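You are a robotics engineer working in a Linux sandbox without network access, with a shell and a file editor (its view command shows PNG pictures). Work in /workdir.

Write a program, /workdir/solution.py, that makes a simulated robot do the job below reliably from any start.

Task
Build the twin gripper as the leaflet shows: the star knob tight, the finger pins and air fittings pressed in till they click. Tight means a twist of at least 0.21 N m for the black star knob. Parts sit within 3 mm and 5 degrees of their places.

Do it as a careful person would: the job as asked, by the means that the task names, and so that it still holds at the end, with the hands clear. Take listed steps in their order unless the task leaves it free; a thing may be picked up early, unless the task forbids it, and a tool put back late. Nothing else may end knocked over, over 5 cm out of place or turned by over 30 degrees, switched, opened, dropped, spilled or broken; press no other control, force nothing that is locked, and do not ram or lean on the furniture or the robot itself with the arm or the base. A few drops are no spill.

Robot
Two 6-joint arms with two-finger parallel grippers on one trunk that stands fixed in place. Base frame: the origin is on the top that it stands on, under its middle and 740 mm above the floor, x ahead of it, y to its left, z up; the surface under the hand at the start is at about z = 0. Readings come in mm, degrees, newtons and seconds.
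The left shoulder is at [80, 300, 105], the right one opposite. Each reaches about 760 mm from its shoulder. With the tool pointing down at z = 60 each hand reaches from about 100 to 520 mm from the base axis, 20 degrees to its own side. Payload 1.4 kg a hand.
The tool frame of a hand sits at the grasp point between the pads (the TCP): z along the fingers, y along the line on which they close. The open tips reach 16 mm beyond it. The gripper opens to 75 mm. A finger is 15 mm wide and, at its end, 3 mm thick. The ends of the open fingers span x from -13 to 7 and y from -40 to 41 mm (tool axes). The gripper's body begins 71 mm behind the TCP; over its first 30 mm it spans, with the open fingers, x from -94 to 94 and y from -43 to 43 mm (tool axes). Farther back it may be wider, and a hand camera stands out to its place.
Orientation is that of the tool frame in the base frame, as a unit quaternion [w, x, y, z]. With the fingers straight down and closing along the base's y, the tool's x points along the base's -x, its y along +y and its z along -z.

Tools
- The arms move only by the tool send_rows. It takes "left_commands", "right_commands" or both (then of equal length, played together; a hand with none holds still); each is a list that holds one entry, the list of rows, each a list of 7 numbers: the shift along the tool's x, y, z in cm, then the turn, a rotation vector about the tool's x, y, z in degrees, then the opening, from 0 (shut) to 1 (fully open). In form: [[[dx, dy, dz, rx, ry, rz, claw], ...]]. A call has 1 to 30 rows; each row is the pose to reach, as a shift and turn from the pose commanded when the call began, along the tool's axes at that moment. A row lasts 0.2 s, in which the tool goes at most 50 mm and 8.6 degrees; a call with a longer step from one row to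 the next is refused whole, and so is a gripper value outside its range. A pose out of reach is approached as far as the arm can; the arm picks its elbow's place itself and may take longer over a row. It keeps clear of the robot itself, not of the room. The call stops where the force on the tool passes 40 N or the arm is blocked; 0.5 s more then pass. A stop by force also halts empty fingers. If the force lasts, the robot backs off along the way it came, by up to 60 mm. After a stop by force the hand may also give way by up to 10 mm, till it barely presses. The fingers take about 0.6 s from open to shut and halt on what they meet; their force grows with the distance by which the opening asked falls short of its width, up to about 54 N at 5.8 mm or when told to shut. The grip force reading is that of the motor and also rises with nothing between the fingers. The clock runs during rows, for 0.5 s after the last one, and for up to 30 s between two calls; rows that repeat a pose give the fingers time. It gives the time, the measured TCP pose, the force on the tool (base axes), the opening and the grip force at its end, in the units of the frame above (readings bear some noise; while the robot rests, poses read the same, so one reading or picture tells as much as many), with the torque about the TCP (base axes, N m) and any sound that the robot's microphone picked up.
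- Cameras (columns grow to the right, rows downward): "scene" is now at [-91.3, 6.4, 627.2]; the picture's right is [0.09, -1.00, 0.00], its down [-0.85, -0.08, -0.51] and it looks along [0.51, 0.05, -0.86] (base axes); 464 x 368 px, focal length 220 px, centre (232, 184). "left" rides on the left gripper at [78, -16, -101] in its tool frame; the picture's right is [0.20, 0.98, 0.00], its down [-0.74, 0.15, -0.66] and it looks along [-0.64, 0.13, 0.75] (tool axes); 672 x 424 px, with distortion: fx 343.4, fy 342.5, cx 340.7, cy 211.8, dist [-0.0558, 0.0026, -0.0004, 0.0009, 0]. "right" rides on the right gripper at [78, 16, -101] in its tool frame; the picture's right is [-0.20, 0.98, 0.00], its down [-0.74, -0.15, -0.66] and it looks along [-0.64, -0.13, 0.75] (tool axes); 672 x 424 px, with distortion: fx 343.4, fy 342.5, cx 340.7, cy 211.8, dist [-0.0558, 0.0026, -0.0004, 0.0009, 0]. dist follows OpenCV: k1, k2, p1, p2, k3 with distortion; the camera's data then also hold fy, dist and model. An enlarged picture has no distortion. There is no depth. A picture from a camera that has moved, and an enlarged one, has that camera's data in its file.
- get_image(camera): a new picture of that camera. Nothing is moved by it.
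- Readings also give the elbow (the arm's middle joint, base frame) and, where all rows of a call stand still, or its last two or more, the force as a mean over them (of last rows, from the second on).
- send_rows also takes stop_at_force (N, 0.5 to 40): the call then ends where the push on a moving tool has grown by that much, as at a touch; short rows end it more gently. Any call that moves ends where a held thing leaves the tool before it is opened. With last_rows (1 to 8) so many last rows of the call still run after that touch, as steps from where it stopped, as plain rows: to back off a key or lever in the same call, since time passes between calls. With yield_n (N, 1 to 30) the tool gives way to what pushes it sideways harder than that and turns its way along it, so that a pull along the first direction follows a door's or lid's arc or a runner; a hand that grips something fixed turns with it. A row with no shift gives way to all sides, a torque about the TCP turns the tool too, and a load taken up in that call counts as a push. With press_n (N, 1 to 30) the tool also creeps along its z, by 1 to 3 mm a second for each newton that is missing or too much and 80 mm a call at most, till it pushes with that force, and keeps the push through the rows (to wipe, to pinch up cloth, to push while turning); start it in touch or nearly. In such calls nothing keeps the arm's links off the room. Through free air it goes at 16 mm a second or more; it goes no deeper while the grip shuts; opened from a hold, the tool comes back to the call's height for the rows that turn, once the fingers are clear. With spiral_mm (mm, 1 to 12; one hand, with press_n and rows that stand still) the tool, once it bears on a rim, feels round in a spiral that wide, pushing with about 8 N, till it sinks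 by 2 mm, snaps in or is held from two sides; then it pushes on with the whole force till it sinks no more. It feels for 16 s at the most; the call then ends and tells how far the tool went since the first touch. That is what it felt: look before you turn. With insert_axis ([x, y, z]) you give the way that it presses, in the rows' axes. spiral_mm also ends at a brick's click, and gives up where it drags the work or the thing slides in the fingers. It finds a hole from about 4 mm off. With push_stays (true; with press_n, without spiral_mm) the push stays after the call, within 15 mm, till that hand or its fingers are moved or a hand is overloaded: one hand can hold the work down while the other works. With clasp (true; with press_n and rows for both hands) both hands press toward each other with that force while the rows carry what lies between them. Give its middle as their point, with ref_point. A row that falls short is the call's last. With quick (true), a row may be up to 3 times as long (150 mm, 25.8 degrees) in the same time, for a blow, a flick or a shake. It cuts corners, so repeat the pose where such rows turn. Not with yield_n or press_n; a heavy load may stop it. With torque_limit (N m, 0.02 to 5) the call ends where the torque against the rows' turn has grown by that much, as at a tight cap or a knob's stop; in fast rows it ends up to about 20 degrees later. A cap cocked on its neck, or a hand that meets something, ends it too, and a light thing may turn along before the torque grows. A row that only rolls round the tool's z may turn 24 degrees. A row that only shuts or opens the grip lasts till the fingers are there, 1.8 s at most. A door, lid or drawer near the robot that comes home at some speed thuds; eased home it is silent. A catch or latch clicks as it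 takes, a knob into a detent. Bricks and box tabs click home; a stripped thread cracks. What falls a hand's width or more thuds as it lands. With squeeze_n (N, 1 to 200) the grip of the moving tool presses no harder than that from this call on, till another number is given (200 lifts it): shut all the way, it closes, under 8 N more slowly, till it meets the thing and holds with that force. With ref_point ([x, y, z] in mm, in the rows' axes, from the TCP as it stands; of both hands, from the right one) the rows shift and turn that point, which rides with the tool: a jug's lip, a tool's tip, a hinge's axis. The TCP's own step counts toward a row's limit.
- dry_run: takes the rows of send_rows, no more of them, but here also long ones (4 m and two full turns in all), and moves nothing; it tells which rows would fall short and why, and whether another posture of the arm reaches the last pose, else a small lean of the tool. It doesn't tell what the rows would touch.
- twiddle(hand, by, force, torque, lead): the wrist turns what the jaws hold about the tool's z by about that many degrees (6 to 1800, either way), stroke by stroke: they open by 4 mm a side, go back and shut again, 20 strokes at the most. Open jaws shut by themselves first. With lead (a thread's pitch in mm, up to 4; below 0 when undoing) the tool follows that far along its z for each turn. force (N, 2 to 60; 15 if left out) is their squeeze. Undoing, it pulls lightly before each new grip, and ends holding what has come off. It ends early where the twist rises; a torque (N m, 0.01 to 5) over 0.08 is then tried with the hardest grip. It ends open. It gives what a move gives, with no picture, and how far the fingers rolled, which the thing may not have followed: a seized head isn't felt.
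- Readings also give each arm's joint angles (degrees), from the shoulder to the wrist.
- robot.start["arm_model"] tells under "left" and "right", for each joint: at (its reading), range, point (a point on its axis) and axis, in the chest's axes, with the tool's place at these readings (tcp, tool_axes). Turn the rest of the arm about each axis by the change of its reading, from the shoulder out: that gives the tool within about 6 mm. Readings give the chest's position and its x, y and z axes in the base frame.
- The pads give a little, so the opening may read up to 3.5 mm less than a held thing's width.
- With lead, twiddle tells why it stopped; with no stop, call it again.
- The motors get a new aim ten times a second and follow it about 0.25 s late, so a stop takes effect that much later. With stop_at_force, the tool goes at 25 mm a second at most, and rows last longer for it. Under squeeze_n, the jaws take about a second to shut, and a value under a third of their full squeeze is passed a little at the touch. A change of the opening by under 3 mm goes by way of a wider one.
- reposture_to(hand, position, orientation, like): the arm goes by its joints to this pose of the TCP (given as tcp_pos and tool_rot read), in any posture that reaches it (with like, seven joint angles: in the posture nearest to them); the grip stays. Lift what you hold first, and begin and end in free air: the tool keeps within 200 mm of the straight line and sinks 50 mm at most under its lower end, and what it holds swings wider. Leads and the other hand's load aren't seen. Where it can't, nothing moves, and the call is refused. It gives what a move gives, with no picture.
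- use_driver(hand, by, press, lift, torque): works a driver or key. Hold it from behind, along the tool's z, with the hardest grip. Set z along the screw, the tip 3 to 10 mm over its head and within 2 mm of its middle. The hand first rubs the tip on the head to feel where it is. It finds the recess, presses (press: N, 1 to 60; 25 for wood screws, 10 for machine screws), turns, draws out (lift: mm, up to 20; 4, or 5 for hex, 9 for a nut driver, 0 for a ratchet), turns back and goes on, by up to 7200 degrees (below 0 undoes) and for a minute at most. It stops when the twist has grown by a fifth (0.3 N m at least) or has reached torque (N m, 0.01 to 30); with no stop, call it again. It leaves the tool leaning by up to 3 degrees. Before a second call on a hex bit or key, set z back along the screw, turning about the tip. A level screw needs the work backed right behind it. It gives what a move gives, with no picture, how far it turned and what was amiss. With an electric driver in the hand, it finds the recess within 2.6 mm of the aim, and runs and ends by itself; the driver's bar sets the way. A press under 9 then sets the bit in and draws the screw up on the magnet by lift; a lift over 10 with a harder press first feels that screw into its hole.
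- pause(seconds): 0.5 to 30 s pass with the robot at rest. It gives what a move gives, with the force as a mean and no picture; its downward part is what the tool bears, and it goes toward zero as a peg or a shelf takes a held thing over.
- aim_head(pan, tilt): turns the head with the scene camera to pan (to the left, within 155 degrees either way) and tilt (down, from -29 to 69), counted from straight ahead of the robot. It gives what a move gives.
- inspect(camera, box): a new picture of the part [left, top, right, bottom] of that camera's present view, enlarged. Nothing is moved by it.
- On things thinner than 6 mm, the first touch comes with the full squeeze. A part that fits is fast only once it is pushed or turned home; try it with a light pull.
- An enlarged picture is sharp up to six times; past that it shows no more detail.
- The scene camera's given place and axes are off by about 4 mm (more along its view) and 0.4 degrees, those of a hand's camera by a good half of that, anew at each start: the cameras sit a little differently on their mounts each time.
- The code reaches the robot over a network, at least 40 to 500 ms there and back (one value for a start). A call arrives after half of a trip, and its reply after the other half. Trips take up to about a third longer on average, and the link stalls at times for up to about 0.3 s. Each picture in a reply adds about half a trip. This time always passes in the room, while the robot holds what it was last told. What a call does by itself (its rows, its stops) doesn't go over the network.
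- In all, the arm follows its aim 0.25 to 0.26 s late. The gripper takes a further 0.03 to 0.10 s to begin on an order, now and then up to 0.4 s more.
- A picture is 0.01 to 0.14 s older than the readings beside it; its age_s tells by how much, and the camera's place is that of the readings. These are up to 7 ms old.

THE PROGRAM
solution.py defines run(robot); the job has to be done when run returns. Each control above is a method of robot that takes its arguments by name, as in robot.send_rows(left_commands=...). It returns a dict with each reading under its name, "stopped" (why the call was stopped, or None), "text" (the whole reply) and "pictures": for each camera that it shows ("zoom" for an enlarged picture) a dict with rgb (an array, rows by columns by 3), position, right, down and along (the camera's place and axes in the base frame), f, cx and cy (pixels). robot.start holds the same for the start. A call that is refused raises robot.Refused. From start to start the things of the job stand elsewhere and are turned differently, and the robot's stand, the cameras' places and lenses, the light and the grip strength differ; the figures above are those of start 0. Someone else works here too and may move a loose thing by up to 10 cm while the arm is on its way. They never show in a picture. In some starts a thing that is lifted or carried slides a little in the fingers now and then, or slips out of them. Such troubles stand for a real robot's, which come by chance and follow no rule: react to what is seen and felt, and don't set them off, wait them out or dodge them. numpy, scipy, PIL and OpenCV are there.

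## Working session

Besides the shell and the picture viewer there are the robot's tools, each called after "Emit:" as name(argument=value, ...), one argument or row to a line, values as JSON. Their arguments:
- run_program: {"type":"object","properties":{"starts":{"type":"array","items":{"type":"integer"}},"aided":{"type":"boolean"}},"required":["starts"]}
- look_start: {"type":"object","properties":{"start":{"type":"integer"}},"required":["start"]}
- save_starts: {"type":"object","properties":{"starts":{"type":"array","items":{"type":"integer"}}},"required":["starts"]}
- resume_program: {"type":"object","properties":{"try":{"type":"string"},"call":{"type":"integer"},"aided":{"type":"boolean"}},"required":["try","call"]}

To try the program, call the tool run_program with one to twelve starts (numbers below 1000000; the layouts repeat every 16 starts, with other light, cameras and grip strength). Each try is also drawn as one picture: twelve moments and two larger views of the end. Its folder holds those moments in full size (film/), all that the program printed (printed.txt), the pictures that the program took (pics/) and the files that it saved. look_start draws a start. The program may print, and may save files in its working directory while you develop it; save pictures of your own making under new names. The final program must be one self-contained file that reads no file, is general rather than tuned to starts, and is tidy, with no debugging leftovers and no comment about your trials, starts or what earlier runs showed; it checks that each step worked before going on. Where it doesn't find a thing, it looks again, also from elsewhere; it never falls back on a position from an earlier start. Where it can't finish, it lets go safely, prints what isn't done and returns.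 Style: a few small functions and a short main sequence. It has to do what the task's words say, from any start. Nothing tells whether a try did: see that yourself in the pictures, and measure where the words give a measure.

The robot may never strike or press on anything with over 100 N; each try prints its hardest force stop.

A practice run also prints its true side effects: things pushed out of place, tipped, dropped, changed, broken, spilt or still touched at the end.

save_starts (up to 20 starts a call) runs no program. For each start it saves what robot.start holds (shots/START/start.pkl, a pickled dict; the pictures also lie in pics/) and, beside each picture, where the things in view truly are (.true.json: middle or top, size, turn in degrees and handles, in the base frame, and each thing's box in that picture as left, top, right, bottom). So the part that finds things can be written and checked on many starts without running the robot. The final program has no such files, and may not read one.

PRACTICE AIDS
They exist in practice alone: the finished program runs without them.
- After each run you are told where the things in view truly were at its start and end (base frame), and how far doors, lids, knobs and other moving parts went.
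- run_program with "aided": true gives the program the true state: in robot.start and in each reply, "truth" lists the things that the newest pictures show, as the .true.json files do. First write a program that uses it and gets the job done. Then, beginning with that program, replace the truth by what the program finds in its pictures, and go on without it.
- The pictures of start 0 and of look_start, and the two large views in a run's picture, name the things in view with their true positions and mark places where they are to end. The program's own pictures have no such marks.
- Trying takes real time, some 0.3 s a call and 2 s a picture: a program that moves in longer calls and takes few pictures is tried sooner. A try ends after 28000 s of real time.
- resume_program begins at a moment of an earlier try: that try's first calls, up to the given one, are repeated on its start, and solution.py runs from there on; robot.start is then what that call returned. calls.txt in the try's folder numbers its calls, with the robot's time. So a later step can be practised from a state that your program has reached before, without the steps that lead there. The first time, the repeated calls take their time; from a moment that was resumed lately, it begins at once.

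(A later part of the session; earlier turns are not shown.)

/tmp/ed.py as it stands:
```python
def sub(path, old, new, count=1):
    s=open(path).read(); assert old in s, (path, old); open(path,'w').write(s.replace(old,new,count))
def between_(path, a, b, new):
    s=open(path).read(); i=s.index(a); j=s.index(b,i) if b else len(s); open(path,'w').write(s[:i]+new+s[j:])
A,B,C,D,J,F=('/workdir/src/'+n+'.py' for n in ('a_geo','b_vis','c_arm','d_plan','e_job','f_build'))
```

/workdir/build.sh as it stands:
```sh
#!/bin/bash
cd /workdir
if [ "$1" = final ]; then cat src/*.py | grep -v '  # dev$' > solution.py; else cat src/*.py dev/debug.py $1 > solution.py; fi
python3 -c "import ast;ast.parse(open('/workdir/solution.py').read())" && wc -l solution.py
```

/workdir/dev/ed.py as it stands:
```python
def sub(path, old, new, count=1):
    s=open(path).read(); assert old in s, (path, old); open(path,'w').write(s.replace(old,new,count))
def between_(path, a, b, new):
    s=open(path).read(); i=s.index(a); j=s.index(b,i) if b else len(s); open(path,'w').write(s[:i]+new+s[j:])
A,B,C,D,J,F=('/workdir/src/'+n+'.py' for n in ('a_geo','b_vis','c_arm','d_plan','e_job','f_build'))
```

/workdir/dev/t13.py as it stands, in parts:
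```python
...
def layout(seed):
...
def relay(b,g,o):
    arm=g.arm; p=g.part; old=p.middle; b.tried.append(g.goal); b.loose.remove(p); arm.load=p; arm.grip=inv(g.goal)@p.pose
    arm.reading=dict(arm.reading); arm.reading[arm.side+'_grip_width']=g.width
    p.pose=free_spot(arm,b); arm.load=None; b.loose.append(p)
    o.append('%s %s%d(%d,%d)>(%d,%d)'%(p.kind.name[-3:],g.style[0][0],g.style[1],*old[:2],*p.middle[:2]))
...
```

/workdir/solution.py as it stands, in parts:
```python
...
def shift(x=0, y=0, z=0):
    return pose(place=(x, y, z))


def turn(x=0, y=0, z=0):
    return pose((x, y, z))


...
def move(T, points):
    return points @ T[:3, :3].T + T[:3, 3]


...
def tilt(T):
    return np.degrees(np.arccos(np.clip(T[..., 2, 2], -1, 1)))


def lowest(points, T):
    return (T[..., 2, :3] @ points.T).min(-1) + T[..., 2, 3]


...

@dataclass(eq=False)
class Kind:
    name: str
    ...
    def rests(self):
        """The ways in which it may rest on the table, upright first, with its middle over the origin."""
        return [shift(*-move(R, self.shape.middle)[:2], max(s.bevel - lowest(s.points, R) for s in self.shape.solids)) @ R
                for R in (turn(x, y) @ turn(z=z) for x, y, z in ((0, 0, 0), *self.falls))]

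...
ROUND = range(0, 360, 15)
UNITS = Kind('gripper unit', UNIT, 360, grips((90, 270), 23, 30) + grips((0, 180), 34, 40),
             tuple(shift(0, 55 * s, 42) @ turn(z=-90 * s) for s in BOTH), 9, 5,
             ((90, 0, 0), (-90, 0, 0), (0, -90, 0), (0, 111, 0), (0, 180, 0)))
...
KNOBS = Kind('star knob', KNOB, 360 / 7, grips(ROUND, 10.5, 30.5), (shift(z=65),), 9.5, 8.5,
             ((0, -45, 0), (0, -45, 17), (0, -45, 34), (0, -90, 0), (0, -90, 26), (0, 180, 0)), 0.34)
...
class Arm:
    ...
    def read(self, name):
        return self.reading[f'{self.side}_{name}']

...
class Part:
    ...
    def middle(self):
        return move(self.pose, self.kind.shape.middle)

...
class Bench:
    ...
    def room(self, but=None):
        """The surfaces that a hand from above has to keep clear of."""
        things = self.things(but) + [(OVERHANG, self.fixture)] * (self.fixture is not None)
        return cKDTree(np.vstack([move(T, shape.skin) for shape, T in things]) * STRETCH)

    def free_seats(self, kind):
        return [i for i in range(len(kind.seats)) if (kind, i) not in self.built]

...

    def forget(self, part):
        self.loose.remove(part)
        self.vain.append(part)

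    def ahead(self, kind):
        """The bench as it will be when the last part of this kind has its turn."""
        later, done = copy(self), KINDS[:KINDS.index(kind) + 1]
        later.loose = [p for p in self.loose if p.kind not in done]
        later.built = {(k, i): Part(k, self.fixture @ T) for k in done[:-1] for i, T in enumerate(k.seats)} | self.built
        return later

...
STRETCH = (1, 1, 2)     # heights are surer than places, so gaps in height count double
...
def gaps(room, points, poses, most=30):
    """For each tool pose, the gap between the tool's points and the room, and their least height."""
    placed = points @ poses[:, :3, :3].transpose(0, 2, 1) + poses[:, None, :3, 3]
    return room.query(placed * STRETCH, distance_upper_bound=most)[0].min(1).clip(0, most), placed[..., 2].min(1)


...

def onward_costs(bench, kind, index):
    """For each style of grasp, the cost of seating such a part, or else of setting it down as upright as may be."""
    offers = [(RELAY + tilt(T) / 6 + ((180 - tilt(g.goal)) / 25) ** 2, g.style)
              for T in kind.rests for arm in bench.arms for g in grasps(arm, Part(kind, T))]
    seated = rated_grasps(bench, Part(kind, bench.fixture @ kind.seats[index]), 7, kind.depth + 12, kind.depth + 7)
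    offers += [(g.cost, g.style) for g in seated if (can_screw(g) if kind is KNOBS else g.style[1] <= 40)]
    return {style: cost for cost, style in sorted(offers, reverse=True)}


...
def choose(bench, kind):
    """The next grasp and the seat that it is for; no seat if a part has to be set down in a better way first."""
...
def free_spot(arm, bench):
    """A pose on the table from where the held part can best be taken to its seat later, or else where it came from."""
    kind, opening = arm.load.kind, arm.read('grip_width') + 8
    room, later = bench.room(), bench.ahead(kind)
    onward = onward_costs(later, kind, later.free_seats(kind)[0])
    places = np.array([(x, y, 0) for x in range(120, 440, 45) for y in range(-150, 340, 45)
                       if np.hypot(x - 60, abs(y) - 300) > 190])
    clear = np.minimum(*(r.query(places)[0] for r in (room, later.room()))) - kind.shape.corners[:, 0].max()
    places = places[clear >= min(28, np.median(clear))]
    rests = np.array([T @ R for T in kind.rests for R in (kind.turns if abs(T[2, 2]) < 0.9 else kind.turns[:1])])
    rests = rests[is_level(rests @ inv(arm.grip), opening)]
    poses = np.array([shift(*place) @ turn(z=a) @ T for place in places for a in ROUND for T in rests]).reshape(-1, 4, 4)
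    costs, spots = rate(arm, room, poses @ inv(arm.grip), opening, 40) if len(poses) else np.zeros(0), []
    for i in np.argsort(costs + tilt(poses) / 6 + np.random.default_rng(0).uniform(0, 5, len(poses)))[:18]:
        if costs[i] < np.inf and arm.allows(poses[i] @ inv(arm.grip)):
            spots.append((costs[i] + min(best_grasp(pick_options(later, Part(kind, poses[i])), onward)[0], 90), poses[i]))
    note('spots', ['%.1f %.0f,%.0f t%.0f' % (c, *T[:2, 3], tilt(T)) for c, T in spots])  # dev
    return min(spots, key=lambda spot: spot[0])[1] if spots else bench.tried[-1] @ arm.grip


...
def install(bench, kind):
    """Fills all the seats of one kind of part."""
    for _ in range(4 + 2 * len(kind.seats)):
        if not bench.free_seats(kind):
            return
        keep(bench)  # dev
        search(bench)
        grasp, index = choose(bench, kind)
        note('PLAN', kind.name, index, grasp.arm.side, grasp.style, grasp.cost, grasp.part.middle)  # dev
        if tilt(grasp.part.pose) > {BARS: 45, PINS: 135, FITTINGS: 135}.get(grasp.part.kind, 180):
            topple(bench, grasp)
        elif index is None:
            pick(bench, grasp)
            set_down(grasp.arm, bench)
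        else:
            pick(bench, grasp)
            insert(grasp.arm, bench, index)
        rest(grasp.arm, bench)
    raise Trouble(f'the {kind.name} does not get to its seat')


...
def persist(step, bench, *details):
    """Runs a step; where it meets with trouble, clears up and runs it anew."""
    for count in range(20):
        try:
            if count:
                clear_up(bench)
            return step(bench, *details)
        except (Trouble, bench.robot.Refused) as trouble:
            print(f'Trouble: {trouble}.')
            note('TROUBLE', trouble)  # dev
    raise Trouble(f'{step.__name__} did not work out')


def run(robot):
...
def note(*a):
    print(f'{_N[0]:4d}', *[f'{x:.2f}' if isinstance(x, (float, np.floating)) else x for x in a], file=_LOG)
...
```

Emit:
run_program(
  starts=[93,94,95,96,97,98,100,102,103,105,107,108],
)

```text
start 93: the program did not end by itself; ended at 1888 s after 717 calls; force stops 0; side effects: tg knob is still touched; picture: runs/036_start93/film.png
truly, at the start (base frame, mm): blue gripper unit middle [309.0, 142.0, 25.0], turned -172.0 degrees; blue gripper unit middle [228.0, 102.0, 25.0], turned 99.0 degrees; red clamp bar middle [200.0, -116.0, 6.0], turned 149.0 degrees; orange finger pin middle [131.0, 1.0, 19.0], turned -175.0 degrees; orange finger pin middle [387.0, -58.0, 19.0], turned -167.0 degrees; orange finger pin middle [342.0, 34.0, 19.0], turned -2.0 degrees; orange finger pin middle [447.0, -92.0, 19.0], turned 126.0 degrees; black star knob middle [59.0, 107.0, 10.0], turned 119.0 degrees; brass air fitting middle [359.0, -130.0, 15.0], turned -139.0 degrees; brass air fitting middle [242.0, -269.0, 15.0], turned 36.0 degrees; green lens middle [320.0, -525.0, 19.0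], turned -90.0 degrees; scrap tray middle [235.0, 530.0, 14.0], turned -90.0 degrees; white top cap middle [225.0, -525.0, 9.0], turned -90.0 degrees; leaflet middle [586.0, 35.0, 133.0], turned -87.0 degrees; red lamp unit middle [325.0, -610.0, 19.0], turned -90.0 degrees; black terminal base middle [230.0, -610.0, 15.0], turned -90.0 degrees
truly, at the end (base frame, mm): blue gripper unit middle [280.0, 19.0, 67.0], turned -90.0 degrees; blue gripper unit middle [280.0, -80.0, 67.0], turned 90.0 degrees; red clamp bar middle [280.0, -31.0, 60.0], turned 90.0 degrees; orange finger pin middle [131.0, 1.0, 19.0], turned -175.0 degrees; orange finger pin middle [333.0, 87.0, 7.0], turned 76.0 degrees; orange finger pin middle [447.0, -92.0, 19.0], turned 126.0 degrees; black star knob middle [332.0, 126.0, 70.0], turned -150.0 degrees; brass air fitting middle [242.0, -269.0, 15.0], turned 36.0 degrees; yellow lamp unit middle [235.0, -440.0, 19.0], turned -90.0 degrees; white top cap middle [225.0, -525.0, 9.0], turned -90.0 degrees; green lens middle [320.0, -525.0, 19.0], turned -90.0 degrees; black terminal base middle [230.0, -610.0, 15.0], turned -90.0 degrees; leaflet middle [586.0, 35.0, 133.0], turned -87.0 degrees; red lamp unit middle [325.0, -610.0, 19.0], turned -90.0 degrees; scrap tray middle [235.0, 530.0, 14.0], turned -90.0 degrees; leaflet middle [549.0, -730.0, 133.0], turned -90.0 degrees
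Trouble: stopped in row 1 (right hand): the held thing left the tool.
Trouble: stopped in row 9 (right hand): the held thing left the tool.
Trouble: dropped on purpose.
Trouble: dropped on purpose.
Trouble: dropped on purpose.
Trouble: the star knob has gone.
Trouble: the star knob is not where it was.

start 94: the program did not end by itself; ended at 888 s after 496 calls; force stops 0; side effects: tg knob is still touched; picture: runs/036_start94/film.png
truly, at the start (base frame, mm): blue gripper unit middle [310.0, 96.0, 25.0], turned -71.0 degrees; blue gripper unit middle [109.0, 146.0, 25.0], turned -129.0 degrees; red clamp bar middle [374.0, 191.0, 6.0], turned 116.0 degrees; orange finger pin middle [441.0, -337.0, 19.0], turned -92.0 degrees; black star knob middle [122.0, -34.0, 10.0], turned 22.0 degrees; brass air fitting middle [401.0, -254.0, 15.0], turned -156.0 degrees; scrap tray middle [235.0, 430.0, 14.0], turned -90.0 degrees; leaflet middle [588.0, -102.0, 133.0], turned -92.0 degrees; leaflet middle [449.0, 590.0, 133.0], turned -90.0 degrees; yellow lamp unit middle [235.0, -540.0, 19.0], turned -90.0 degrees; green lens middle [320.0, -625.0, 19.0], turned -90.0 degrees; white top cap middle [225.0, -625.0, 9.0], turned -90.0 degrees; red lamp unit middle [325.0, -710.0, 19.0], turned -90.0 degrees
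truly, at the end (base frame, mm): red clamp bar middle [281.0, -130.0, 60.0], turned -89.0 degrees; orange finger pin middle [157.0, -330.0, 19.0], turned -96.0 degrees; orange finger pin middle [441.0, -337.0, 19.0], turned -92.0 degrees; black star knob middle [81.0, -80.0, 66.0], turned -71.0 degrees; yellow lamp unit middle [235.0, -540.0, 19.0], turned -90.0 degrees; white top cap middle [225.0, -625.0, 9.0], turned -90.0 degrees; green lens middle [320.0, -625.0, 19.0], turned -90.0 degrees; black terminal base middle [230.0, -710.0, 15.0], turned -90.0 degrees; red lamp unit middle [325.0, -710.0, 19.0], turned -90.0 degrees
Trouble: dropped on purpose.
Trouble: stopped in row 5 (left hand): the held thing left the tool.
Trouble: dropped on purpose.
Trouble: dropped on purpose.

start 95: the program ran to its end; ended at 4585 s after 1667 calls; force stops 0; side effects: none; picture: runs/036_start95/film.png
truly, at the start (base frame, mm): blue gripper unit middle [262.0, 156.0, 25.0], turned -89.0 degrees; blue gripper unit middle [129.0, 51.0, 25.0], turned 115.0 degrees; red clamp bar middle [405.0, 187.0, 6.0], turned -71.0 degrees; orange finger pin middle [441.0, -78.0, 19.0], turned -169.0 degrees; orange finger pin middle [386.0, -180.0, 19.0], turned 127.0 degrees; black star knob middle [161.0, 205.0, 10.0], turned -42.0 degrees; green lens middle [320.0, -475.0, 19.0], turned -90.0 degrees; leaflet middle [566.0, -81.0, 133.0], turned -90.0 degrees; white top cap middle [225.0, -475.0, 9.0], turned -90.0 degrees; red lamp unit middle [325.0, -560.0, 19.0], turned -90.0 degrees; black terminal base middle [230.0, -560.0, 15.0], turned -90.0 degrees; scrap tray middle [235.0, 580.0, 14.0], turned -90.0 degrees; leaflet middle [549.0, -680.0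, 133.0], turned -90.0 degrees; leaflet middle [449.0, 740.0, 133.0], turned -90.0 degrees
truly, at the end (base frame, mm): blue gripper unit middle [280.0, -29.0, 67.0], turned 89.0 degrees; blue gripper unit middle [280.0, 69.0, 67.0], turned -89.0 degrees; red clamp bar middle [281.0, 20.0, 59.0], turned 89.0 degrees; orange finger pin middle [291.0, -35.0, 102.0], turned 173.0 degrees; orange finger pin middle [269.0, 75.0, 102.0], turned -97.0 degrees; orange finger pin middle [269.0, -35.0, 102.0], turned 82.0 degrees; black star knob middle [280.0, 20.0, 75.0], turned 11.0 degrees; brass air fitting middle [243.0, -5.0, 37.0], turned -137.0 degrees; yellow lamp unit middle [235.0, -390.0, 19.0], turned -90.0 degrees; white top cap middle [225.0, -475.0, 9.0], turned -90.0 degrees; green lens middle [320.0, -475.0, 19.0], turned -90.0 degrees; black terminal base middle [230.0, -560.0, 15.0], turned -90.0 degrees; red lamp unit middle [325.0, -560.0, 19.0], turned -90.0 degrees; scrap tray middle [235.0, 580.0, 14.0], turned -90.0 degrees; leaflet middle [449.0, 740.0, 133.0], turned -90.0 degrees; leaflet middle [549.0, -680.0, 133.0], turned -90.0 degrees
Trouble: dropped on purpose.
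Trouble: dropped on purpose.
Trouble: dropped on purpose.
Trouble: the star knob is not where it was.
Trouble: the star knob is not where it was.
Trouble: dropped on purpose.
Trouble: dropped on purpose.
Trouble: no air fitting was found.
Trouble: no air fitting was found.
Trouble: no air fitting was found.
Trouble: no air fitting was found.
Trouble: no air fitting was found.
Trouble: no air fitting was found.
Trouble: no air fitting was found.
Trouble: no air fitting was found.
Trouble: no air fitting was found.
Trouble: no air fitting was found.
Trouble: no air fitting was found.
Trouble: no air fitting was found.
Trouble: no air fitting was found.
Trouble: no air fitting was found.
Trouble: no air fitting was found.
Trouble: no air fitting was found.
Trouble: no air fitting was found.
Trouble: no air fitting was found.
Trouble: no air fitting was found.
Not done: 1 x air fitting

start 96: the program ran to its end; ended at 4448 s after 1493 calls; force stops 0; side effects: none; picture: runs/036_start96/film.png
truly, at the start (base frame, mm): blue gripper unit middle [265.0, 334.0, 25.0], turned 36.0 degrees; blue gripper unit middle [186.0, 198.0, 25.0], turned 143.0 degrees; red clamp bar middle [389.0, -52.0, 6.0], turned -66.0 degrees; orange finger pin middle [244.0, 148.0, 19.0], turned -99.0 degrees; orange finger pin middle [185.0, 84.0, 19.0], turned 2.0 degrees; orange finger pin middle [275.0, -15.0, 19.0], turned -94.0 degrees; orange finger pin middle [155.0, -224.0, 19.0], turned -74.0 degrees; black star knob middle [409.0, 53.0, 10.0], turned -87.0 degrees; brass air fitting middle [169.0, 23.0, 15.0], turned -32.0 degrees; brass air fitting middle [206.0, 138.0, 15.0], turned 24.0 degrees; green lens middle [320.0, -425.0, 19.0], turned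 -90.0 degrees; yellow lamp unit middle [235.0, -340.0, 19.0], turned -90.0 degrees; red lamp unit middle [325.0, -510.0, 19.0], turned -90.0 degrees; leaflet middle [550.0, -56.0, 133.0], turned -93.0 degrees; black terminal base middle [230.0, -510.0, 15.0], turned -90.0 degrees; leaflet middle [549.0, -630.0, 133.0], turned -90.0 degrees
truly, at the end (base frame, mm): blue gripper unit middle [280.0, 119.0, 67.0], turned -89.0 degrees; blue gripper unit middle [280.0, 21.0, 67.0], turned 91.0 degrees; red clamp bar middle [281.0, 70.0, 59.0], turned -90.0 degrees; orange finger pin middle [291.0, 16.0, 102.0], turned -38.0 degrees; orange finger pin middle [269.0, 15.0, 102.0], turned 62.0 degrees; orange finger pin middle [273.0, -14.0, 18.0], turned -104.0 degrees; orange finger pin middle [291.0, 125.0, 102.0], turned 14.0 degrees; black star knob middle [280.0, 70.0, 75.0], turned 112.0 degrees; brass air fitting middle [391.0, 75.0, 7.0], turned 180.0 degrees; brass air fitting middle [206.0, 138.0, 15.0], turned 24.0 degrees; white top cap middle [225.0, -425.0, 9.0], turned -90.0 degrees; green lens middle [320.0, -425.0, 19.0], turned -90.0 degrees; black terminal base middle [230.0, -510.0, 15.0], turned -90.0 degrees; yellow lamp unit middle [235.0, -340.0, 19.0], turned -90.0 degrees; red lamp unit middle [325.0, -510.0, 19.0], turned -90.0 degrees; scrap tray middle [235.0, 630.0, 14.0], turned -90.0 degrees
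Trouble: dropped on purpose.
Trouble: stopped in row 10 (left hand): the held thing left the tool.
Trouble: dropped on purpose.
Trouble: dropped on purpose.
Trouble: the star knob is not where it was.
Trouble: dropped on purpose.
Trouble: the finger pin is not where it was.
Trouble: dropped on purpose.
Trouble: the right hand is held back.
Trouble: the finger pin has gone.
Trouble: no finger pin was found.
Trouble: the finger pin cannot be reached.
Trouble: no finger pin was found.
Trouble: the finger pin cannot be reached.
Trouble: the finger pin cannot be reached.
Trouble: no finger pin was found.
Trouble: the finger pin cannot be reached.
Trouble: the finger pin cannot be reached.
Trouble: no finger pin was found.
Trouble: the finger pin cannot be reached.
Trouble: no finger pin was found.
Trouble: the finger pin cannot be reached.
Trouble: no finger pin was found.
Trouble: the finger pin cannot be reached.
Trouble: the finger pin cannot be reached.
Not done: 1 x finger pin, 2 x air fitting

start 97: the simulator could not run this start; take another

start 98: the program ran to its end; ended at 7747 s after 3785 calls; force stops 0; side effects: none; picture: runs/036_start98/film.png
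truly, at the start (base frame, mm): blue gripper unit middle [396.0, 69.0, 25.0], turned -156.0 degrees; red clamp bar middle [256.0, 237.0, 6.0], turned -72.0 degrees; black star knob middle [210.0, 158.0, 10.0], turned 177.0 degrees; brass air fitting middle [380.0, -140.0, 15.0], turned 175.0 degrees; green lens middle [320.0, -425.0, 19.0], turned -90.0 degrees; yellow lamp unit middle [235.0, -340.0, 19.0], turned -90.0 degrees; red lamp unit middle [325.0, -510.0, 19.0], turned -90.0 degrees; black terminal base middle [230.0, -510.0, 15.0], turned -90.0 degrees; leaflet middle [561.0, -41.0, 133.0], turned -97.0 degrees; leaflet middle [549.0, -630.0, 133.0], turned -90.0 degrees; scrap tray middle [235.0, 630.0, 14.0], turned -90.0 degrees
truly, at the end (base frame, mm): blue gripper unit middle [280.0, 21.0, 67.0], turned 90.0 degrees; blue gripper unit middle [280.0, 119.0, 67.0], turned -90.0 degrees; red clamp bar middle [280.0, 69.0, 59.0], turned -91.0 degrees; orange finger pin middle [269.0, 15.0, 102.0], turned 42.0 degrees; orange finger pin middle [291.0, 15.0, 102.0], turned -51.0 degrees; orange finger pin middle [291.0, 125.0, 102.0], turned 172.0 degrees; orange finger pin middle [269.0, 125.0, 102.0], turned 101.0 degrees; black star knob middle [280.0, 70.0, 75.0], turned -82.0 degrees; brass air fitting middle [243.0, 95.0, 37.0], turned 64.0 degrees; brass air fitting middle [243.0, 45.0, 37.0], turned 157.0 degrees; white top cap middle [225.0, -425.0, 9.0], turned -90.0 degrees; green lens middle [320.0, -425.0, 19.0], turned -90.0 degrees; black terminal base middle [230.0, -510.0, 15.0], turned -90.0 degrees; yellow lamp unit middle [235.0, -340.0, 19.0], turned -90.0 degrees; red lamp unit middle [325.0, -510.0, 19.0], turned -90.0 degrees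; scrap tray middle [235.0, 630.0, 14.0], turned -90.0 degrees
Trouble: dropped on purpose.
Trouble: the gripper unit does not get to its seat.
Trouble: the gripper unit does not get to its seat.
Trouble: stopped in row 1 (left hand): the held thing left the tool.
Trouble: the star knob has gone.
Trouble: the fingers did not get the gripper unit.
Trouble: the gripper unit is not where it was.
Trouble: the gripper unit has gone.
Trouble: the gripper unit is not where it was.
Trouble: the right hand is held back.
Trouble: no gripper unit was found.
Trouble: dropped on purpose.
Trouble: the fingers did not get the gripper unit.
Trouble: the gripper unit is not where it was.
Trouble: dropped on purpose.
Trouble: no clamp bar was found.
Trouble: dropped on purpose.
Trouble: the finger pin is not where it was.
Trouble: stopped in row 11 (right hand): the held thing left the tool.
Trouble: dropped on purpose.
Trouble: the right arm has no free way.
Trouble: the right arm has no free way.
The twin gripper is built.

start 100: the program ran to its end; ended at 3470 s after 1268 calls; force stops 1, the hardest at 40 N; side effects: none; picture: runs/036_start100/film.png
truly, at the start (base frame, mm): blue gripper unit middle [302.0, 74.0, 25.0], turned -105.0 degrees; blue gripper unit middle [274.0, 149.0, 25.0], turned 132.0 degrees; red clamp bar middle [403.0, -105.0, 6.0], turned -26.0 degrees; black star knob middle [98.0, 33.0, 10.0], turned 26.0 degrees; leaflet middle [573.0, -102.0, 133.0], turned -85.0 degrees; green lens middle [320.0, -525.0, 19.0], turned -90.0 degrees; scrap tray middle [235.0, 530.0, 14.0], turned -90.0 degrees; white top cap middle [225.0, -525.0, 9.0], turned -90.0 degrees; red lamp unit middle [325.0, -610.0, 19.0], turned -90.0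 degrees; black terminal base middle [230.0, -610.0, 15.0], turned -90.0 degrees; leaflet middle [449.0, 690.0, 133.0], turned -90.0 degrees
truly, at the end (base frame, mm): blue gripper unit middle [280.0, -80.0, 67.0], turned 90.0 degrees; blue gripper unit middle [280.0, 19.0, 67.0], turned -90.0 degrees; red clamp bar middle [280.0, -31.0, 59.0], turned 88.0 degrees; orange finger pin middle [269.0, -85.0, 102.0], turned -146.0 degrees; orange finger pin middle [269.0, 25.0, 102.0], turned 136.0 degrees; orange finger pin middle [291.0, -85.0, 102.0], turned 24.0 degrees; black star knob middle [280.0, -30.0, 75.0], turned -56.0 degrees; brass air fitting middle [220.0, 30.0, 7.0], turned -82.0 degrees; yellow lamp unit middle [235.0, -440.0, 19.0], turned -90.0 degrees; scrap tray middle [235.0, 530.0, 14.0], turned -90.0 degrees; white top cap middle [225.0, -525.0, 9.0], turned -90.0 degrees; green lens middle [320.0, -525.0, 19.0], turned -90.0 degrees; black terminal base middle [230.0, -610.0, 15.0], turned -90.0 degrees; red lamp unit middle [325.0, -610.0, 19.0], turned -90.0 degrees; leaflet middle [449.0, 690.0, 133.0], turned -90.0 degrees; leaflet middle [549.0, -730.0, 133.0], turned -90.0 degrees
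Trouble: dropped on purpose.
Trouble: dropped on purpose.
Trouble: dropped on purpose.
Trouble: dropped on purpose.
Trouble: the air fitting cannot be reached.
Trouble: the air fitting cannot be reached.
Trouble: no air fitting was found.
Trouble: the air fitting cannot be reached.
Trouble: no air fitting was found.
Trouble: the air fitting cannot be reached.
Trouble: the air fitting cannot be reached.
Trouble: no air fitting was found.
Trouble: the air fitting cannot be reached.
Trouble: the air fitting cannot be reached.
Trouble: no air fitting was found.
Trouble: the air fitting cannot be reached.
Trouble: the air fitting is not where it was.
Trouble: the air fitting cannot be reached.
Trouble: no air fitting was found.
Trouble: the air fitting cannot be reached.
Trouble: the air fitting cannot be reached.
Trouble: no air fitting was found.
Trouble: the air fitting cannot be reached.
Trouble: the air fitting cannot be reached.
Not done: 1 x air fitting

start 102: the program ran to its end; ended at 3034 s after 1186 calls; force stops 0; side effects: none; picture: runs/036_start102/film.png
truly, at the start (base frame, mm): blue gripper unit middle [392.0, 9.0, 25.0], turned -147.0 degrees; blue gripper unit middle [156.0, -7.0, 25.0], turned -166.0 degrees; red clamp bar middle [313.0, 217.0, 6.0], turned -170.0 degrees; orange finger pin middle [401.0, 90.0, 19.0], turned 75.0 degrees; black star knob middle [417.0, 239.0, 10.0], turned -177.0 degrees; green lens middle [320.0, -425.0, 19.0], turned -90.0 degrees; yellow lamp unit middle [235.0, -340.0, 19.0], turned -90.0 degrees; red lamp unit middle [325.0, -510.0, 19.0], turned -90.0 degrees; black terminal base middle [230.0, -510.0, 15.0], turned -90.0 degrees; leaflet middle [570.0, 33.0, 133.0], turned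 -94.0 degrees; leaflet middle [549.0, -630.0, 133.0], turned -90.0 degrees; scrap tray middle [235.0, 630.0, 14.0], turned -90.0 degrees
truly, at the end (base frame, mm): blue gripper unit middle [280.0, 21.0, 67.0], turned 90.0 degrees; blue gripper unit middle [280.0, 119.0, 67.0], turned -89.0 degrees; red clamp bar middle [280.0, 71.0, 59.0], turned 88.0 degrees; orange finger pin middle [269.0, 125.0, 102.0], turned 134.0 degrees; orange finger pin middle [291.0, 15.0, 102.0], turned 51.0 degrees; orange finger pin middle [291.0, 125.0, 102.0], turned -90.0 degrees; orange finger pin middle [269.0, 15.0, 102.0], turned -141.0 degrees; black star knob middle [280.0, 70.0, 75.0], turned 126.0 degrees; brass air fitting middle [243.0, 45.0, 37.0], turned -25.0 degrees; brass air fitting middle [243.0, 95.0, 37.0], turned -56.0 degrees; white top cap middle [225.0, -425.0, 9.0], turned -90.0 degrees; green lens middle [320.0, -425.0, 19.0], turned -90.0 degrees; yellow lamp unit middle [235.0, -340.0, 19.0], turned -90.0 degrees; black terminal base middle [230.0, -510.0, 15.0], turned -90.0 degrees; red lamp unit middle [325.0, -510.0, 19.0], turned -90.0 degrees; leaflet middle [549.0, -630.0, 133.0], turned -90.0 degrees
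Trouble: dropped on purpose.
Trouble: dropped on purpose.
Trouble: dropped on purpose.
Trouble: the star knob is not where it was.
Trouble: the star knob is not where it was.
Trouble: the star knob has gone.
Trouble: dropped on purpose.
Trouble: dropped on purpose.
Trouble: the right arm has no free way.
The twin gripper is built.

start 103: the program ran to its end; ended at 2882 s after 533 calls; force stops 0; side effects: none; picture: runs/036_start103/film.png
truly, at the start (base frame, mm): blue gripper unit middle [378.0, 201.0, 25.0], turned -158.0 degrees; blue gripper unit middle [157.0, -109.0, 25.0], turned 93.0 degrees; red clamp bar middle [103.0, 113.0, 6.0], turned 1.0 degrees; orange finger pin middle [169.0, -47.0, 19.0], turned -116.0 degrees; orange finger pin middle [381.0, 32.0, 19.0], turned 113.0 degrees; orange finger pin middle [397.0, -155.0, 19.0], turned 170.0 degrees; orange finger pin middle [382.0, -117.0, 19.0], turned 115.0 degrees; black star knob middle [44.0, -81.0, 10.0], turned -18.0 degrees; brass air fitting middle [139.0, -229.0, 15.0], turned -156.0 degrees; brass air fitting middle [264.0, -242.0, 15.0], turned 172.0 degrees; scrap tray middle [235.0, 430.0, 14.0], turned -90.0 degrees; leaflet middle [526.0, -94.0, 133.0], turned -89.0 degrees; leaflet middle [449.0, 590.0, 133.0], turned -90.0 degrees; yellow lamp unit middle [235.0, -540.0, 19.0], turned -90.0 degrees; green lens middle [320.0, -625.0, 19.0], turned -90.0 degrees; white top cap middle [225.0, -625.0, 9.0], turned -90.0 degrees
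truly, at the end (base frame, mm): blue gripper unit middle [460.0, 417.0, 28.0], turned -179.0 degrees; blue gripper unit middle [280.0, -180.0, 67.0], turned 90.0 degrees; red clamp bar middle [103.0, 113.0, 6.0], turned 1.0 degrees; orange finger pin middle [169.0, -47.0, 19.0], turned -116.0 degrees; orange finger pin middle [397.0, -155.0, 19.0], turned 170.0 degrees; orange finger pin middle [382.0, -117.0, 19.0], turned 115.0 degrees; black star knob middle [44.0, -81.0, 10.0], turned -18.0 degrees; brass air fitting middle [139.0, -229.0, 15.0], turned -156.0 degrees; brass air fitting middle [264.0, -242.0, 15.0], turned 172.0 degrees; scrap tray middle [235.0, 430.0, 14.0], turned -90.0 degrees; yellow lamp unit middle [235.0, -540.0, 19.0], turned -90.0 degrees; white top cap middle [225.0, -625.0, 9.0], turned -90.0 degrees; green lens middle [320.0, -625.0, 19.0], turned -90.0 degrees; leaflet middle [470.0, 606.0, 133.0], turned -85.0 degrees; black terminal base middle [230.0, -710.0, 15.0], turned -90.0 degrees; red lamp unit middle [325.0, -710.0, 19.0], turned -90.0 degrees
Trouble: dropped on purpose.
Trouble: the left hand is held back.
Trouble: the left hand is held back.
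Trouble: the left hand is held back.
Trouble: the left hand is held back.
Trouble: the left hand is held back.
Trouble: the left hand is held back.
Trouble: the gripper unit has gone.
Trouble: the gripper unit cannot be reached.
Trouble: no gripper unit was found.
Trouble: the gripper unit cannot be reached.
Trouble: no gripper unit was found.
Trouble: the gripper unit cannot be reached.
Trouble: no gripper unit was found.
Trouble: the gripper unit cannot be reached.
Trouble: no gripper unit was found.
Trouble: the gripper unit cannot be reached.
Trouble: no gripper unit was found.
Trouble: the gripper unit cannot be reached.
Trouble: no gripper unit was found.
Not done: 1 x gripper unit, 1 x clamp bar, 1 x star knob, 4 x finger pin, 2 x air fitting, tightening the star knob

start 105: the program ran to its end; ended at 17147 s after 7650 calls; force stops 0; side effects: none; picture: runs/036_start105/film.png
truly, at the start (base frame, mm): blue gripper unit middle [421.0, 74.0, 25.0], turned -100.0 degrees; blue gripper unit middle [456.0, 323.0, 25.0], turned -72.0 degrees; red clamp bar middle [264.0, 187.0, 6.0], turned -154.0 degrees; orange finger pin middle [232.0, -75.0, 19.0], turned 150.0 degrees; black star knob middle [265.0, 388.0, 10.0], turned -90.0 degrees; yellow lamp unit middle [235.0, -390.0, 19.0], turned -90.0 degrees; green lens middle [320.0, -475.0, 19.0], turned -90.0 degrees; leaflet middle [585.0, 33.0, 133.0], turned -93.0 degrees; black terminal base middle [230.0, -560.0, 15.0], turned -90.0 degrees; scrap tray middle [235.0, 580.0, 14.0], turned -90.0 degrees; leaflet middle [549.0, -680.0, 133.0], turned -90.0 degrees; leaflet middle [449.0, 740.0, 133.0], turned -90.0 degrees
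truly, at the end (base frame, mm): blue gripper unit middle [296.0, 294.0, 14.0], turned 30.0 degrees; blue gripper unit middle [280.0, -29.0, 67.0], turned 90.0 degrees; red clamp bar middle [264.0, 187.0, 6.0], turned -154.0 degrees; orange finger pin middle [259.0, 117.0, 7.0], turned -89.0 degrees; black star knob middle [265.0, 388.0, 10.0], turned -90.0 degrees; yellow lamp unit middle [235.0, -390.0, 19.0], turned -90.0 degrees; white top cap middle [225.0, -475.0, 9.0], turned -90.0 degrees; green lens middle [320.0, -475.0, 19.0], turned -90.0 degrees; black terminal base middle [230.0, -560.0, 15.0], turned -90.0 degrees; red lamp unit middle [325.0, -560.0, 19.0], turned -90.0 degrees; scrap tray middle [235.0, 580.0, 14.0], turned -90.0 degrees; leaflet middle [449.0, 740.0, 133.0], turned -90.0 degrees; leaflet middle [549.0, -680.0, 133.0], turned -90.0 degrees
Trouble: the gripper unit is not where it was.
Trouble: dropped on purpose.
Trouble: the gripper unit does not get to its seat.
Trouble: the gripper unit does not get to its seat.
Trouble: the gripper unit does not get to its seat.
Trouble: the gripper unit does not get to its seat.
Trouble: the gripper unit is not where it was.
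Trouble: the gripper unit is not where it was.
Trouble: the gripper unit is not where it was.
Trouble: the gripper unit is not where it was.
Trouble: the gripper unit is not where it was.
Trouble: the gripper unit is not where it was.
Trouble: the gripper unit is not where it was.
Trouble: the gripper unit is not where it was.
Trouble: the gripper unit does not get to its seat.
Trouble: the star knob is not where it was.
Trouble: the gripper unit is not where it was.
Trouble: the gripper unit is not where it was.
Trouble: the gripper unit does not get to its seat.
Trouble: the gripper unit is not where it was.
Not done: 1 x gripper unit, 1 x clamp bar, 1 x star knob, 4 x finger pin, 2 x air fitting, tightening the star knob

start 107: the program ran to its end; ended at 4265 s after 1559 calls; force stops 0; side effects: none; picture: runs/036_start107/film.png
truly, at the start (base frame, mm): blue gripper unit middle [126.0, 132.0, 25.0], turned 26.0 degrees; blue gripper unit middle [336.0, 317.0, 25.0], turned -97.0 degrees; red clamp bar middle [175.0, 248.0, 6.0], turned -65.0 degrees; orange finger pin middle [391.0, -165.0, 19.0], turned 173.0 degrees; black star knob middle [268.0, 361.0, 10.0], turned -116.0 degrees; green lens middle [320.0, -325.0, 19.0], turned -90.0 degrees; leaflet middle [561.0, 236.0, 133.0], turned -85.0 degrees; red lamp unit middle [325.0, -410.0, 19.0], turned -90.0 degrees; yellow lamp unit middle [235.0, -240.0, 19.0], turned -90.0 degrees; white top cap middle [225.0, -325.0, 9.0], turned -90.0 degrees; leaflet middle [549.0, -530.0, 133.0], turned -90.0 degrees
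truly, at the end (base frame, mm): blue gripper unit middle [280.0, 219.0, 67.0], turned -89.0 degrees; blue gripper unit middle [280.0, 121.0, 67.0], turned 90.0 degrees; red clamp bar middle [281.0, 170.0, 59.0], turned -91.0 degrees; black star knob middle [280.0, 170.0, 75.0], turned -143.0 degrees; brass air fitting middle [243.0, 145.0, 37.0], turned 129.0 degrees; black terminal base middle [230.0, -410.0, 15.0], turned -90.0 degrees; red lamp unit middle [325.0, -410.0, 19.0], turned -90.0 degrees; white top cap middle [225.0, -325.0, 9.0], turned -90.0 degrees; green lens middle [320.0, -325.0, 19.0], turned -90.0 degrees; yellow lamp unit middle [235.0, -240.0, 19.0], turned -90.0 degrees; leaflet middle [549.0, -530.0, 133.0], turned -90.0 degrees; scrap tray middle [235.0, 730.0, 14.0], turned -90.0 degrees; leaflet middle [561.0, 236.0, 133.0], turned -85.0 degrees
Trouble: dropped on purpose.
Trouble: dropped on purpose.
Trouble: stopped in row 6 (left hand): the held thing left the tool.
Trouble: the gripper unit is not where it was.
Trouble: dropped on purpose.
Trouble: dropped on purpose.
Trouble: stopped in row 11 (left hand): the held thing left the tool.
Trouble: dropped on purpose.
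Trouble: no air fitting was found.
Trouble: no air fitting was found.
Trouble: no air fitting was found.
Trouble: no air fitting was found.
Trouble: no air fitting was found.
Trouble: no air fitting was found.
Trouble: no air fitting was found.
Trouble: no air fitting was found.
Trouble: no air fitting was found.
Trouble: no air fitting was found.
Trouble: no air fitting was found.
Trouble: no air fitting was found.
Trouble: no air fitting was found.
Trouble: no air fitting was found.
Trouble: no air fitting was found.
Trouble: no air fitting was found.
Trouble: no air fitting was found.
Trouble: no air fitting was found.
Trouble: no air fitting was found.
Not done: 1 x air fitting

start 108: the simulator could not run this start; take another
```

```bash
pkill -f t13.py; free -m; cd /workdir; for s in 93 94; do ls -la --time-style=full-iso runs/036_start$s | grep -E "notes|printed|tape|calls"; tail -4 runs/036_start$s/notes.txt | cut -c1-200; tail -2 runs/036_start$s/calls.txt | cut -c1-150; tail -3 runs/036_start$s/printed.txt; done; for s in 95 96 98 100 102 103 105 107; do echo -n "$s "; tail -1 runs/036_start$s/notes.txt; done; for s in 77 79 91 92; do echo -n "$s "; tail -1 runs/035_start$s/notes.txt; done; wc -l /tmp/t13.log; grep -c FAIL /tmp/t13.log; grep FAIL /tmp/t13.log | cut -c1-220 | head -12
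```

```text
               total        used        free      shared  buff/cache   available
Mem:            3984         386        3406          13         447        3597
Swap:              0           0           0
-rw-r--r--   1 agent agent   15229 1970-01-01 00:00:00.000000000 +0000 calls.txt
-rw-r--r--   1 agent agent   45022 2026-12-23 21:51:04.075448445 +0000 notes.txt
-rw-r--r--   1 agent agent     304 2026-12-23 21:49:10.811657522 +0000 printed.txt
 714 settle [0.11 0.01 1.19] [-0.15  0.13 -0.18] [1.17 0.19 2.09]
 715 gripped 29.30 53.70 [ 70.56  91.86  49.65 -10.31  -0.23  14.  ]
 717 load 0.67 [ 1.36 -0.32 -0.46  0.8   0.14 -0.54]
 717   shot 73 load
716 1887.4 s send_rows
717 1887.9 s inspect
Trouble: dropped on purpose.
Trouble: the star knob has gone.
Trouble: the star knob is not where it was.
-rw-r--r--   1 agent agent   10380 1970-01-01 00:00:00.000000000 +0000 calls.txt
-rw-r--r--   1 agent agent   33384 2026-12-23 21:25:00.223722666 +0000 notes.txt
-rw-r--r--   1 agent agent     156 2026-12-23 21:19:32.191737397 +0000 printed.txt
 493 settle [ 0.27 -0.58  0.64] [-0.1  -0.07  0.01] [ 1.75 -3.11  1.75]
 494 gripped 29.20 56.50 [-20.95 158.65  -3.75  -4.42  -0.01  20.95]
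 496 load 0.70 [ 0.27 -0.46  0.35  0.83 -0.11  0.09]
 496   shot 57 load
495 887.4 s send_rows
496 887.5 s inspect
Trouble: stopped in row 5 (left hand): the held thing left the tool.
Trouble: dropped on purpose.
Trouble: dropped on purpose.
95 1667 END 4585.40 6684.45
96 1493 END 4448.40 7203.30
98 3785 END 7746.50 11562.91
100 1268 END 3469.90 5420.18
102 1186 END 3033.50 5219.74
103  533 END 2881.60 6808.84
105 7650 END 17147.20 25624.07
107 1559 END 4265.00 6282.58
77  533 END 1092.60 1730.38
79  913 END 1200.50 2142.48
91  835 END 1397.80 2349.47
92  658 END 1255.40 2214.30
69 /tmp/t13.log
1
16 [280.  20.] FAIL the clamp bar cannot be reached [[162.0, 358.0]] 130
```

```bash
cd /workdir; grep -E "PLAN|DROP|TROUBLE" runs/036_start105/notes.txt | head -14 | cut -c1-130; grep -m3 spots runs/036_start105/notes.txt | cut -c1-260; echo; grep -E "PLAN|DROP|TROUBLE" runs/036_start103/notes.txt | head -8 | cut -c1-130; echo; grep -E "PLAN|DROP|TROUBLE" runs/036_start98/notes.txt | head -8 | cut -c1-130
```

```text
  47 PLAN gripper unit 0 left ('left', 10, 40, 3) 2.65 [455.62 327.55  25.45]
  82 PLAN gripper unit 1 left ('left', 10, 30, 0) 0.37 [418.47  77.7   24.8 ]
  85 TROUBLE the gripper unit is not where it was
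  88 PLAN gripper unit 1 left ('left', 10, 30, 0) 1.10 [408.47  18.72  25.55]
 101 DROP gripper unit 29.90 20.01 [436.57  57.6  123.74]
 101 TROUBLE dropped on purpose
 119 PLAN gripper unit None right ('right', -105, 40, 3) 0.68 [374.43 -39.6   14.07]
 184 PLAN gripper unit None right ('right', -110, 40, 3) 0.59 [165.   -60.    14.16]
 262 PLAN gripper unit None right ('right', -110, 40, 3) 0.63 [165.   -15.    14.16]
 348 PLAN gripper unit None right ('right', -110, 40, 3) 0.63 [165.    30.    14.16]
 444 PLAN gripper unit None right ('right', -110, 40, 3) 0.66 [ 390.   -150.     14.16]
 551 PLAN gripper unit None right ('right', -110, 40, 3) 0.68 [ 390.33 -148.94   11.66]
 656 PLAN gripper unit None right ('right', -110, 40, 3) 0.66 [164.61  28.59  14.14]
 779 PLAN gripper unit None right ('right', -110, 40, 3) 0.74 [163.08  70.77  14.41]
 166 spots ['49.2 171,-39 t111', '49.3 180,45 t111', '49.3 411,-144 t111', '50.0 187,-60 t111', '49.7 405,0 t111', '50.4 384,-129 t111', '49.8 456,-144 t111', '50.0 180,135 t111', '50.7 450,-165 t111', '50.0 150,-45 t111', '50.2 390,7 t111', '50.0 456,-54 t111
 244 spots ['49.3 180,0 t111', '49.6 180,90 t111', '49.6 139,-4 t111', '49.5 184,41 t111', '50.8 135,90 t111', '49.3 171,51 t111', '50.2 390,-38 t111', '50.6 142,75 t111', '49.9 405,-45 t111', '49.4 405,-135 t111', '50.0 411,-66 t111', '49.8 396,-84 t111', '50
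 329 spots ['53.1 180,0 t111', '49.5 180,90 t111', '49.7 405,-45 t111', '49.7 139,-4 t111', '50.1 390,-38 t111', '49.5 184,41 t111', '49.3 171,51 t111', '49.4 405,-135 t111', '50.0 411,-66 t111', '49.7 396,-84 t111', '50.7 142,75 t111', '51.1 135,90 t111', '50

  48 PLAN gripper unit 0 left ('left', 30, 40, 3) 2.20 [378.77 212.34  25.59]
  60 DROP gripper unit 43.15 -6.38 [411.23 232.08 146.33]
  60 TROUBLE dropped on purpose
  79 PLAN gripper unit 0 left ('left', -30, 30, 0) 6.37 [415.35 403.85  25.84]
  85 TROUBLE the left hand is held back
  90 PLAN gripper unit 0 left ('left', -30, 30, 0) 10.37 [415.35 403.85  25.84]
  95 TROUBLE the left hand is held back
 100 PLAN gripper unit 0 left ('left', -30, 30, 0) 14.37 [415.35 403.85  25.84]

  54 PLAN gripper unit 0 left ('left', 10, 40, 3) 1.21 [394.22  73.3   25.11]
  90 PLAN gripper unit None left ('left', -30, 30, 0) 7.08 [160.33 356.55  25.18]
 104 DROP gripper unit 27.81 -2.82 [177.45 391.03 118.66]
 104 TROUBLE dropped on purpose
 122 PLAN gripper unit None left ('left', -120, 40, 3) 0.86 [239.76 367.68  13.85]
 188 PLAN gripper unit None left ('left', -110, 40, 3) 0.60 [300.   300.    14.16]
 252 PLAN gripper unit None left ('left', -110, 40, 3) 0.63 [165.   -15.    14.16]
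 324 PLAN gripper unit None left ('left', -110, 40, 3) 0.64 [390.   300.    14.16]
```

```bash
cd /workdir; python3 - <<'E'
exec(open('dev/ed.py').read())
sub(D,'''    placed = points @ poses[:, :3, :3].transpose(0, 2, 1) + poses[:, None, :3, 3]
    return room.query(placed * STRETCH, distance_upper_bound=most)[0].min(1).clip(0, most), placed[..., 2].min(1)
''','''    least = [room.query(move(T, points) * STRETCH, distance_upper_bound=most)[0].min() for T in poses]
    return np.clip(least, 0, most), lowest(points, poses)
''')
sub(D,'''def onward_costs(bench, kind, index):''','''def slump(T):
    """A cost for the turn that stands a part up; one that lies on its face goes the long way, over its head."""
    return np.where(abs(tilt(T) - 135) < 35, 360 - tilt(T), tilt(T)) / 6


def onward_costs(bench, kind, index):''')
sub(D,"RELAY + tilt(T) / 6 +","RELAY + slump(T) +")
sub(D,'''    poses = np.array([shift(*place) @ turn(z=a) @ T for place in places for a in ROUND for T in rests]).reshape(-1, 4, 4)
''','''    turned = (np.array([turn(z=a) for a in ROUND])[:, None] @ rests).reshape(-1, 4, 4)
    chance = np.random.default_rng(0)
    poses = chance.permutation(np.vstack([shift(*place) @ turned for place in places]))[:4000]
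''')
sub(D,"np.argsort(costs + tilt(poses) / 6 + np.random.default_rng(0).uniform(0, 5, len(poses)))[:18]","np.argsort(costs + slump(poses) + chance.uniform(0, 5, len(poses)))[:18]")
sub(D,'''    def forget(self, part):''','''    def is_late(self):
        return max(arm.reading['time_s'] for arm in self.arms) > TIME_LIMIT

    def forget(self, part):''')
sub(D,'''@dataclass(eq=False)
class Part:''','''TIME_LIMIT = 2100       # seconds, after which no further part is taken up


@dataclass(eq=False)
class Part:''')
sub(F,'''        if not bench.free_seats(kind):
            return
''','''        if not bench.free_seats(kind):
            return
        if bench.is_late():
            break
''')
sub(F,'''            note('TROUBLE', trouble)  # dev
''','''            note('TROUBLE', trouble)  # dev
            if count and bench.is_late():
                break
''')
E
cat > /tmp/a.py <<'E'
__name__='x'
exec(open('/workdir/dev/t13.py').read())
import resource
k={'u':UNITS,'k':KNOBS}[sys.argv[1]]; r=int(sys.argv[2])
b=layout(3); b=b.ahead(k) if k is KNOBS else b
b.loose=[p for p in b.loose if p.kind is not k and norm(p.middle[:2]-(330,300))>70]+[Part(k,shift(330,300)@turn(z=40)@k.rests[r])]
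for n in range(5):
    t=time.time(); g,i=choose(b,k); o=[]
    if i is not None: print('SEAT',g.style); break
    relay(b,g,o); print(k.name,o,round(tilt(g.part.pose)),round(time.time()-t),resource.getrusage(0).ru_maxrss//1000,'MB',flush=True)
E
export OMP_NUM_THREADS=1 OPENBLAS_NUM_THREADS=1; (timeout 110 python3 /tmp/a.py u 4 > /tmp/u.log 2>&1 &) ; timeout 110 python3 /tmp/a.py k 4; sleep 3; cat /tmp/u.log; ./build.sh final; python3 - <<'E'
import ast,re,collections
s=open('/workdir/solution.py').read(); t=ast.parse(s)
names=[n.name for n in ast.walk(t) if isinstance(n,(ast.FunctionDef,ast.ClassDef))]+[a.asname or a.name for n in ast.walk(t) if isinstance(n,(ast.Import,ast.ImportFrom)) for a in n.names]+[x.id for n in t.body if isinstance(n,ast.Assign) for x in n.targets if isinstance(x,ast.Name)]
print('unused:',[n for n in names if len(re.findall(r'\b'+n+r'\b',s))<2]); print('dev:',re.findall(r'\b(?:note|shot|keep)\(.*',s), 'long:',sum(len(l)>125 for l in s.split('\n')))
E
```

```text
star knob ['nob r-40(330,300)>(345,-15)'] 0 43 186 MB
SEAT ('right', 0, 30.5, 0)
gripper unit ['nit r165(330,300)>(255,30)'] 180 14 132 MB
gripper unit ['nit l135(255,30)>(390,75)'] 90 8 146 MB
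gripper unit ['nit r-45(390,75)>(165,75)'] 0 11 146 MB
SEAT ('right', 0, 30, 1)
1515 solution.py
unused: ['run']
dev: [] long: 4
```

```bash
cd /workdir; mkdir -p bak/v9 && cp src/*.py solution.py bak/v9/; grep -c "# dev" solution.py
```

```text
0
```

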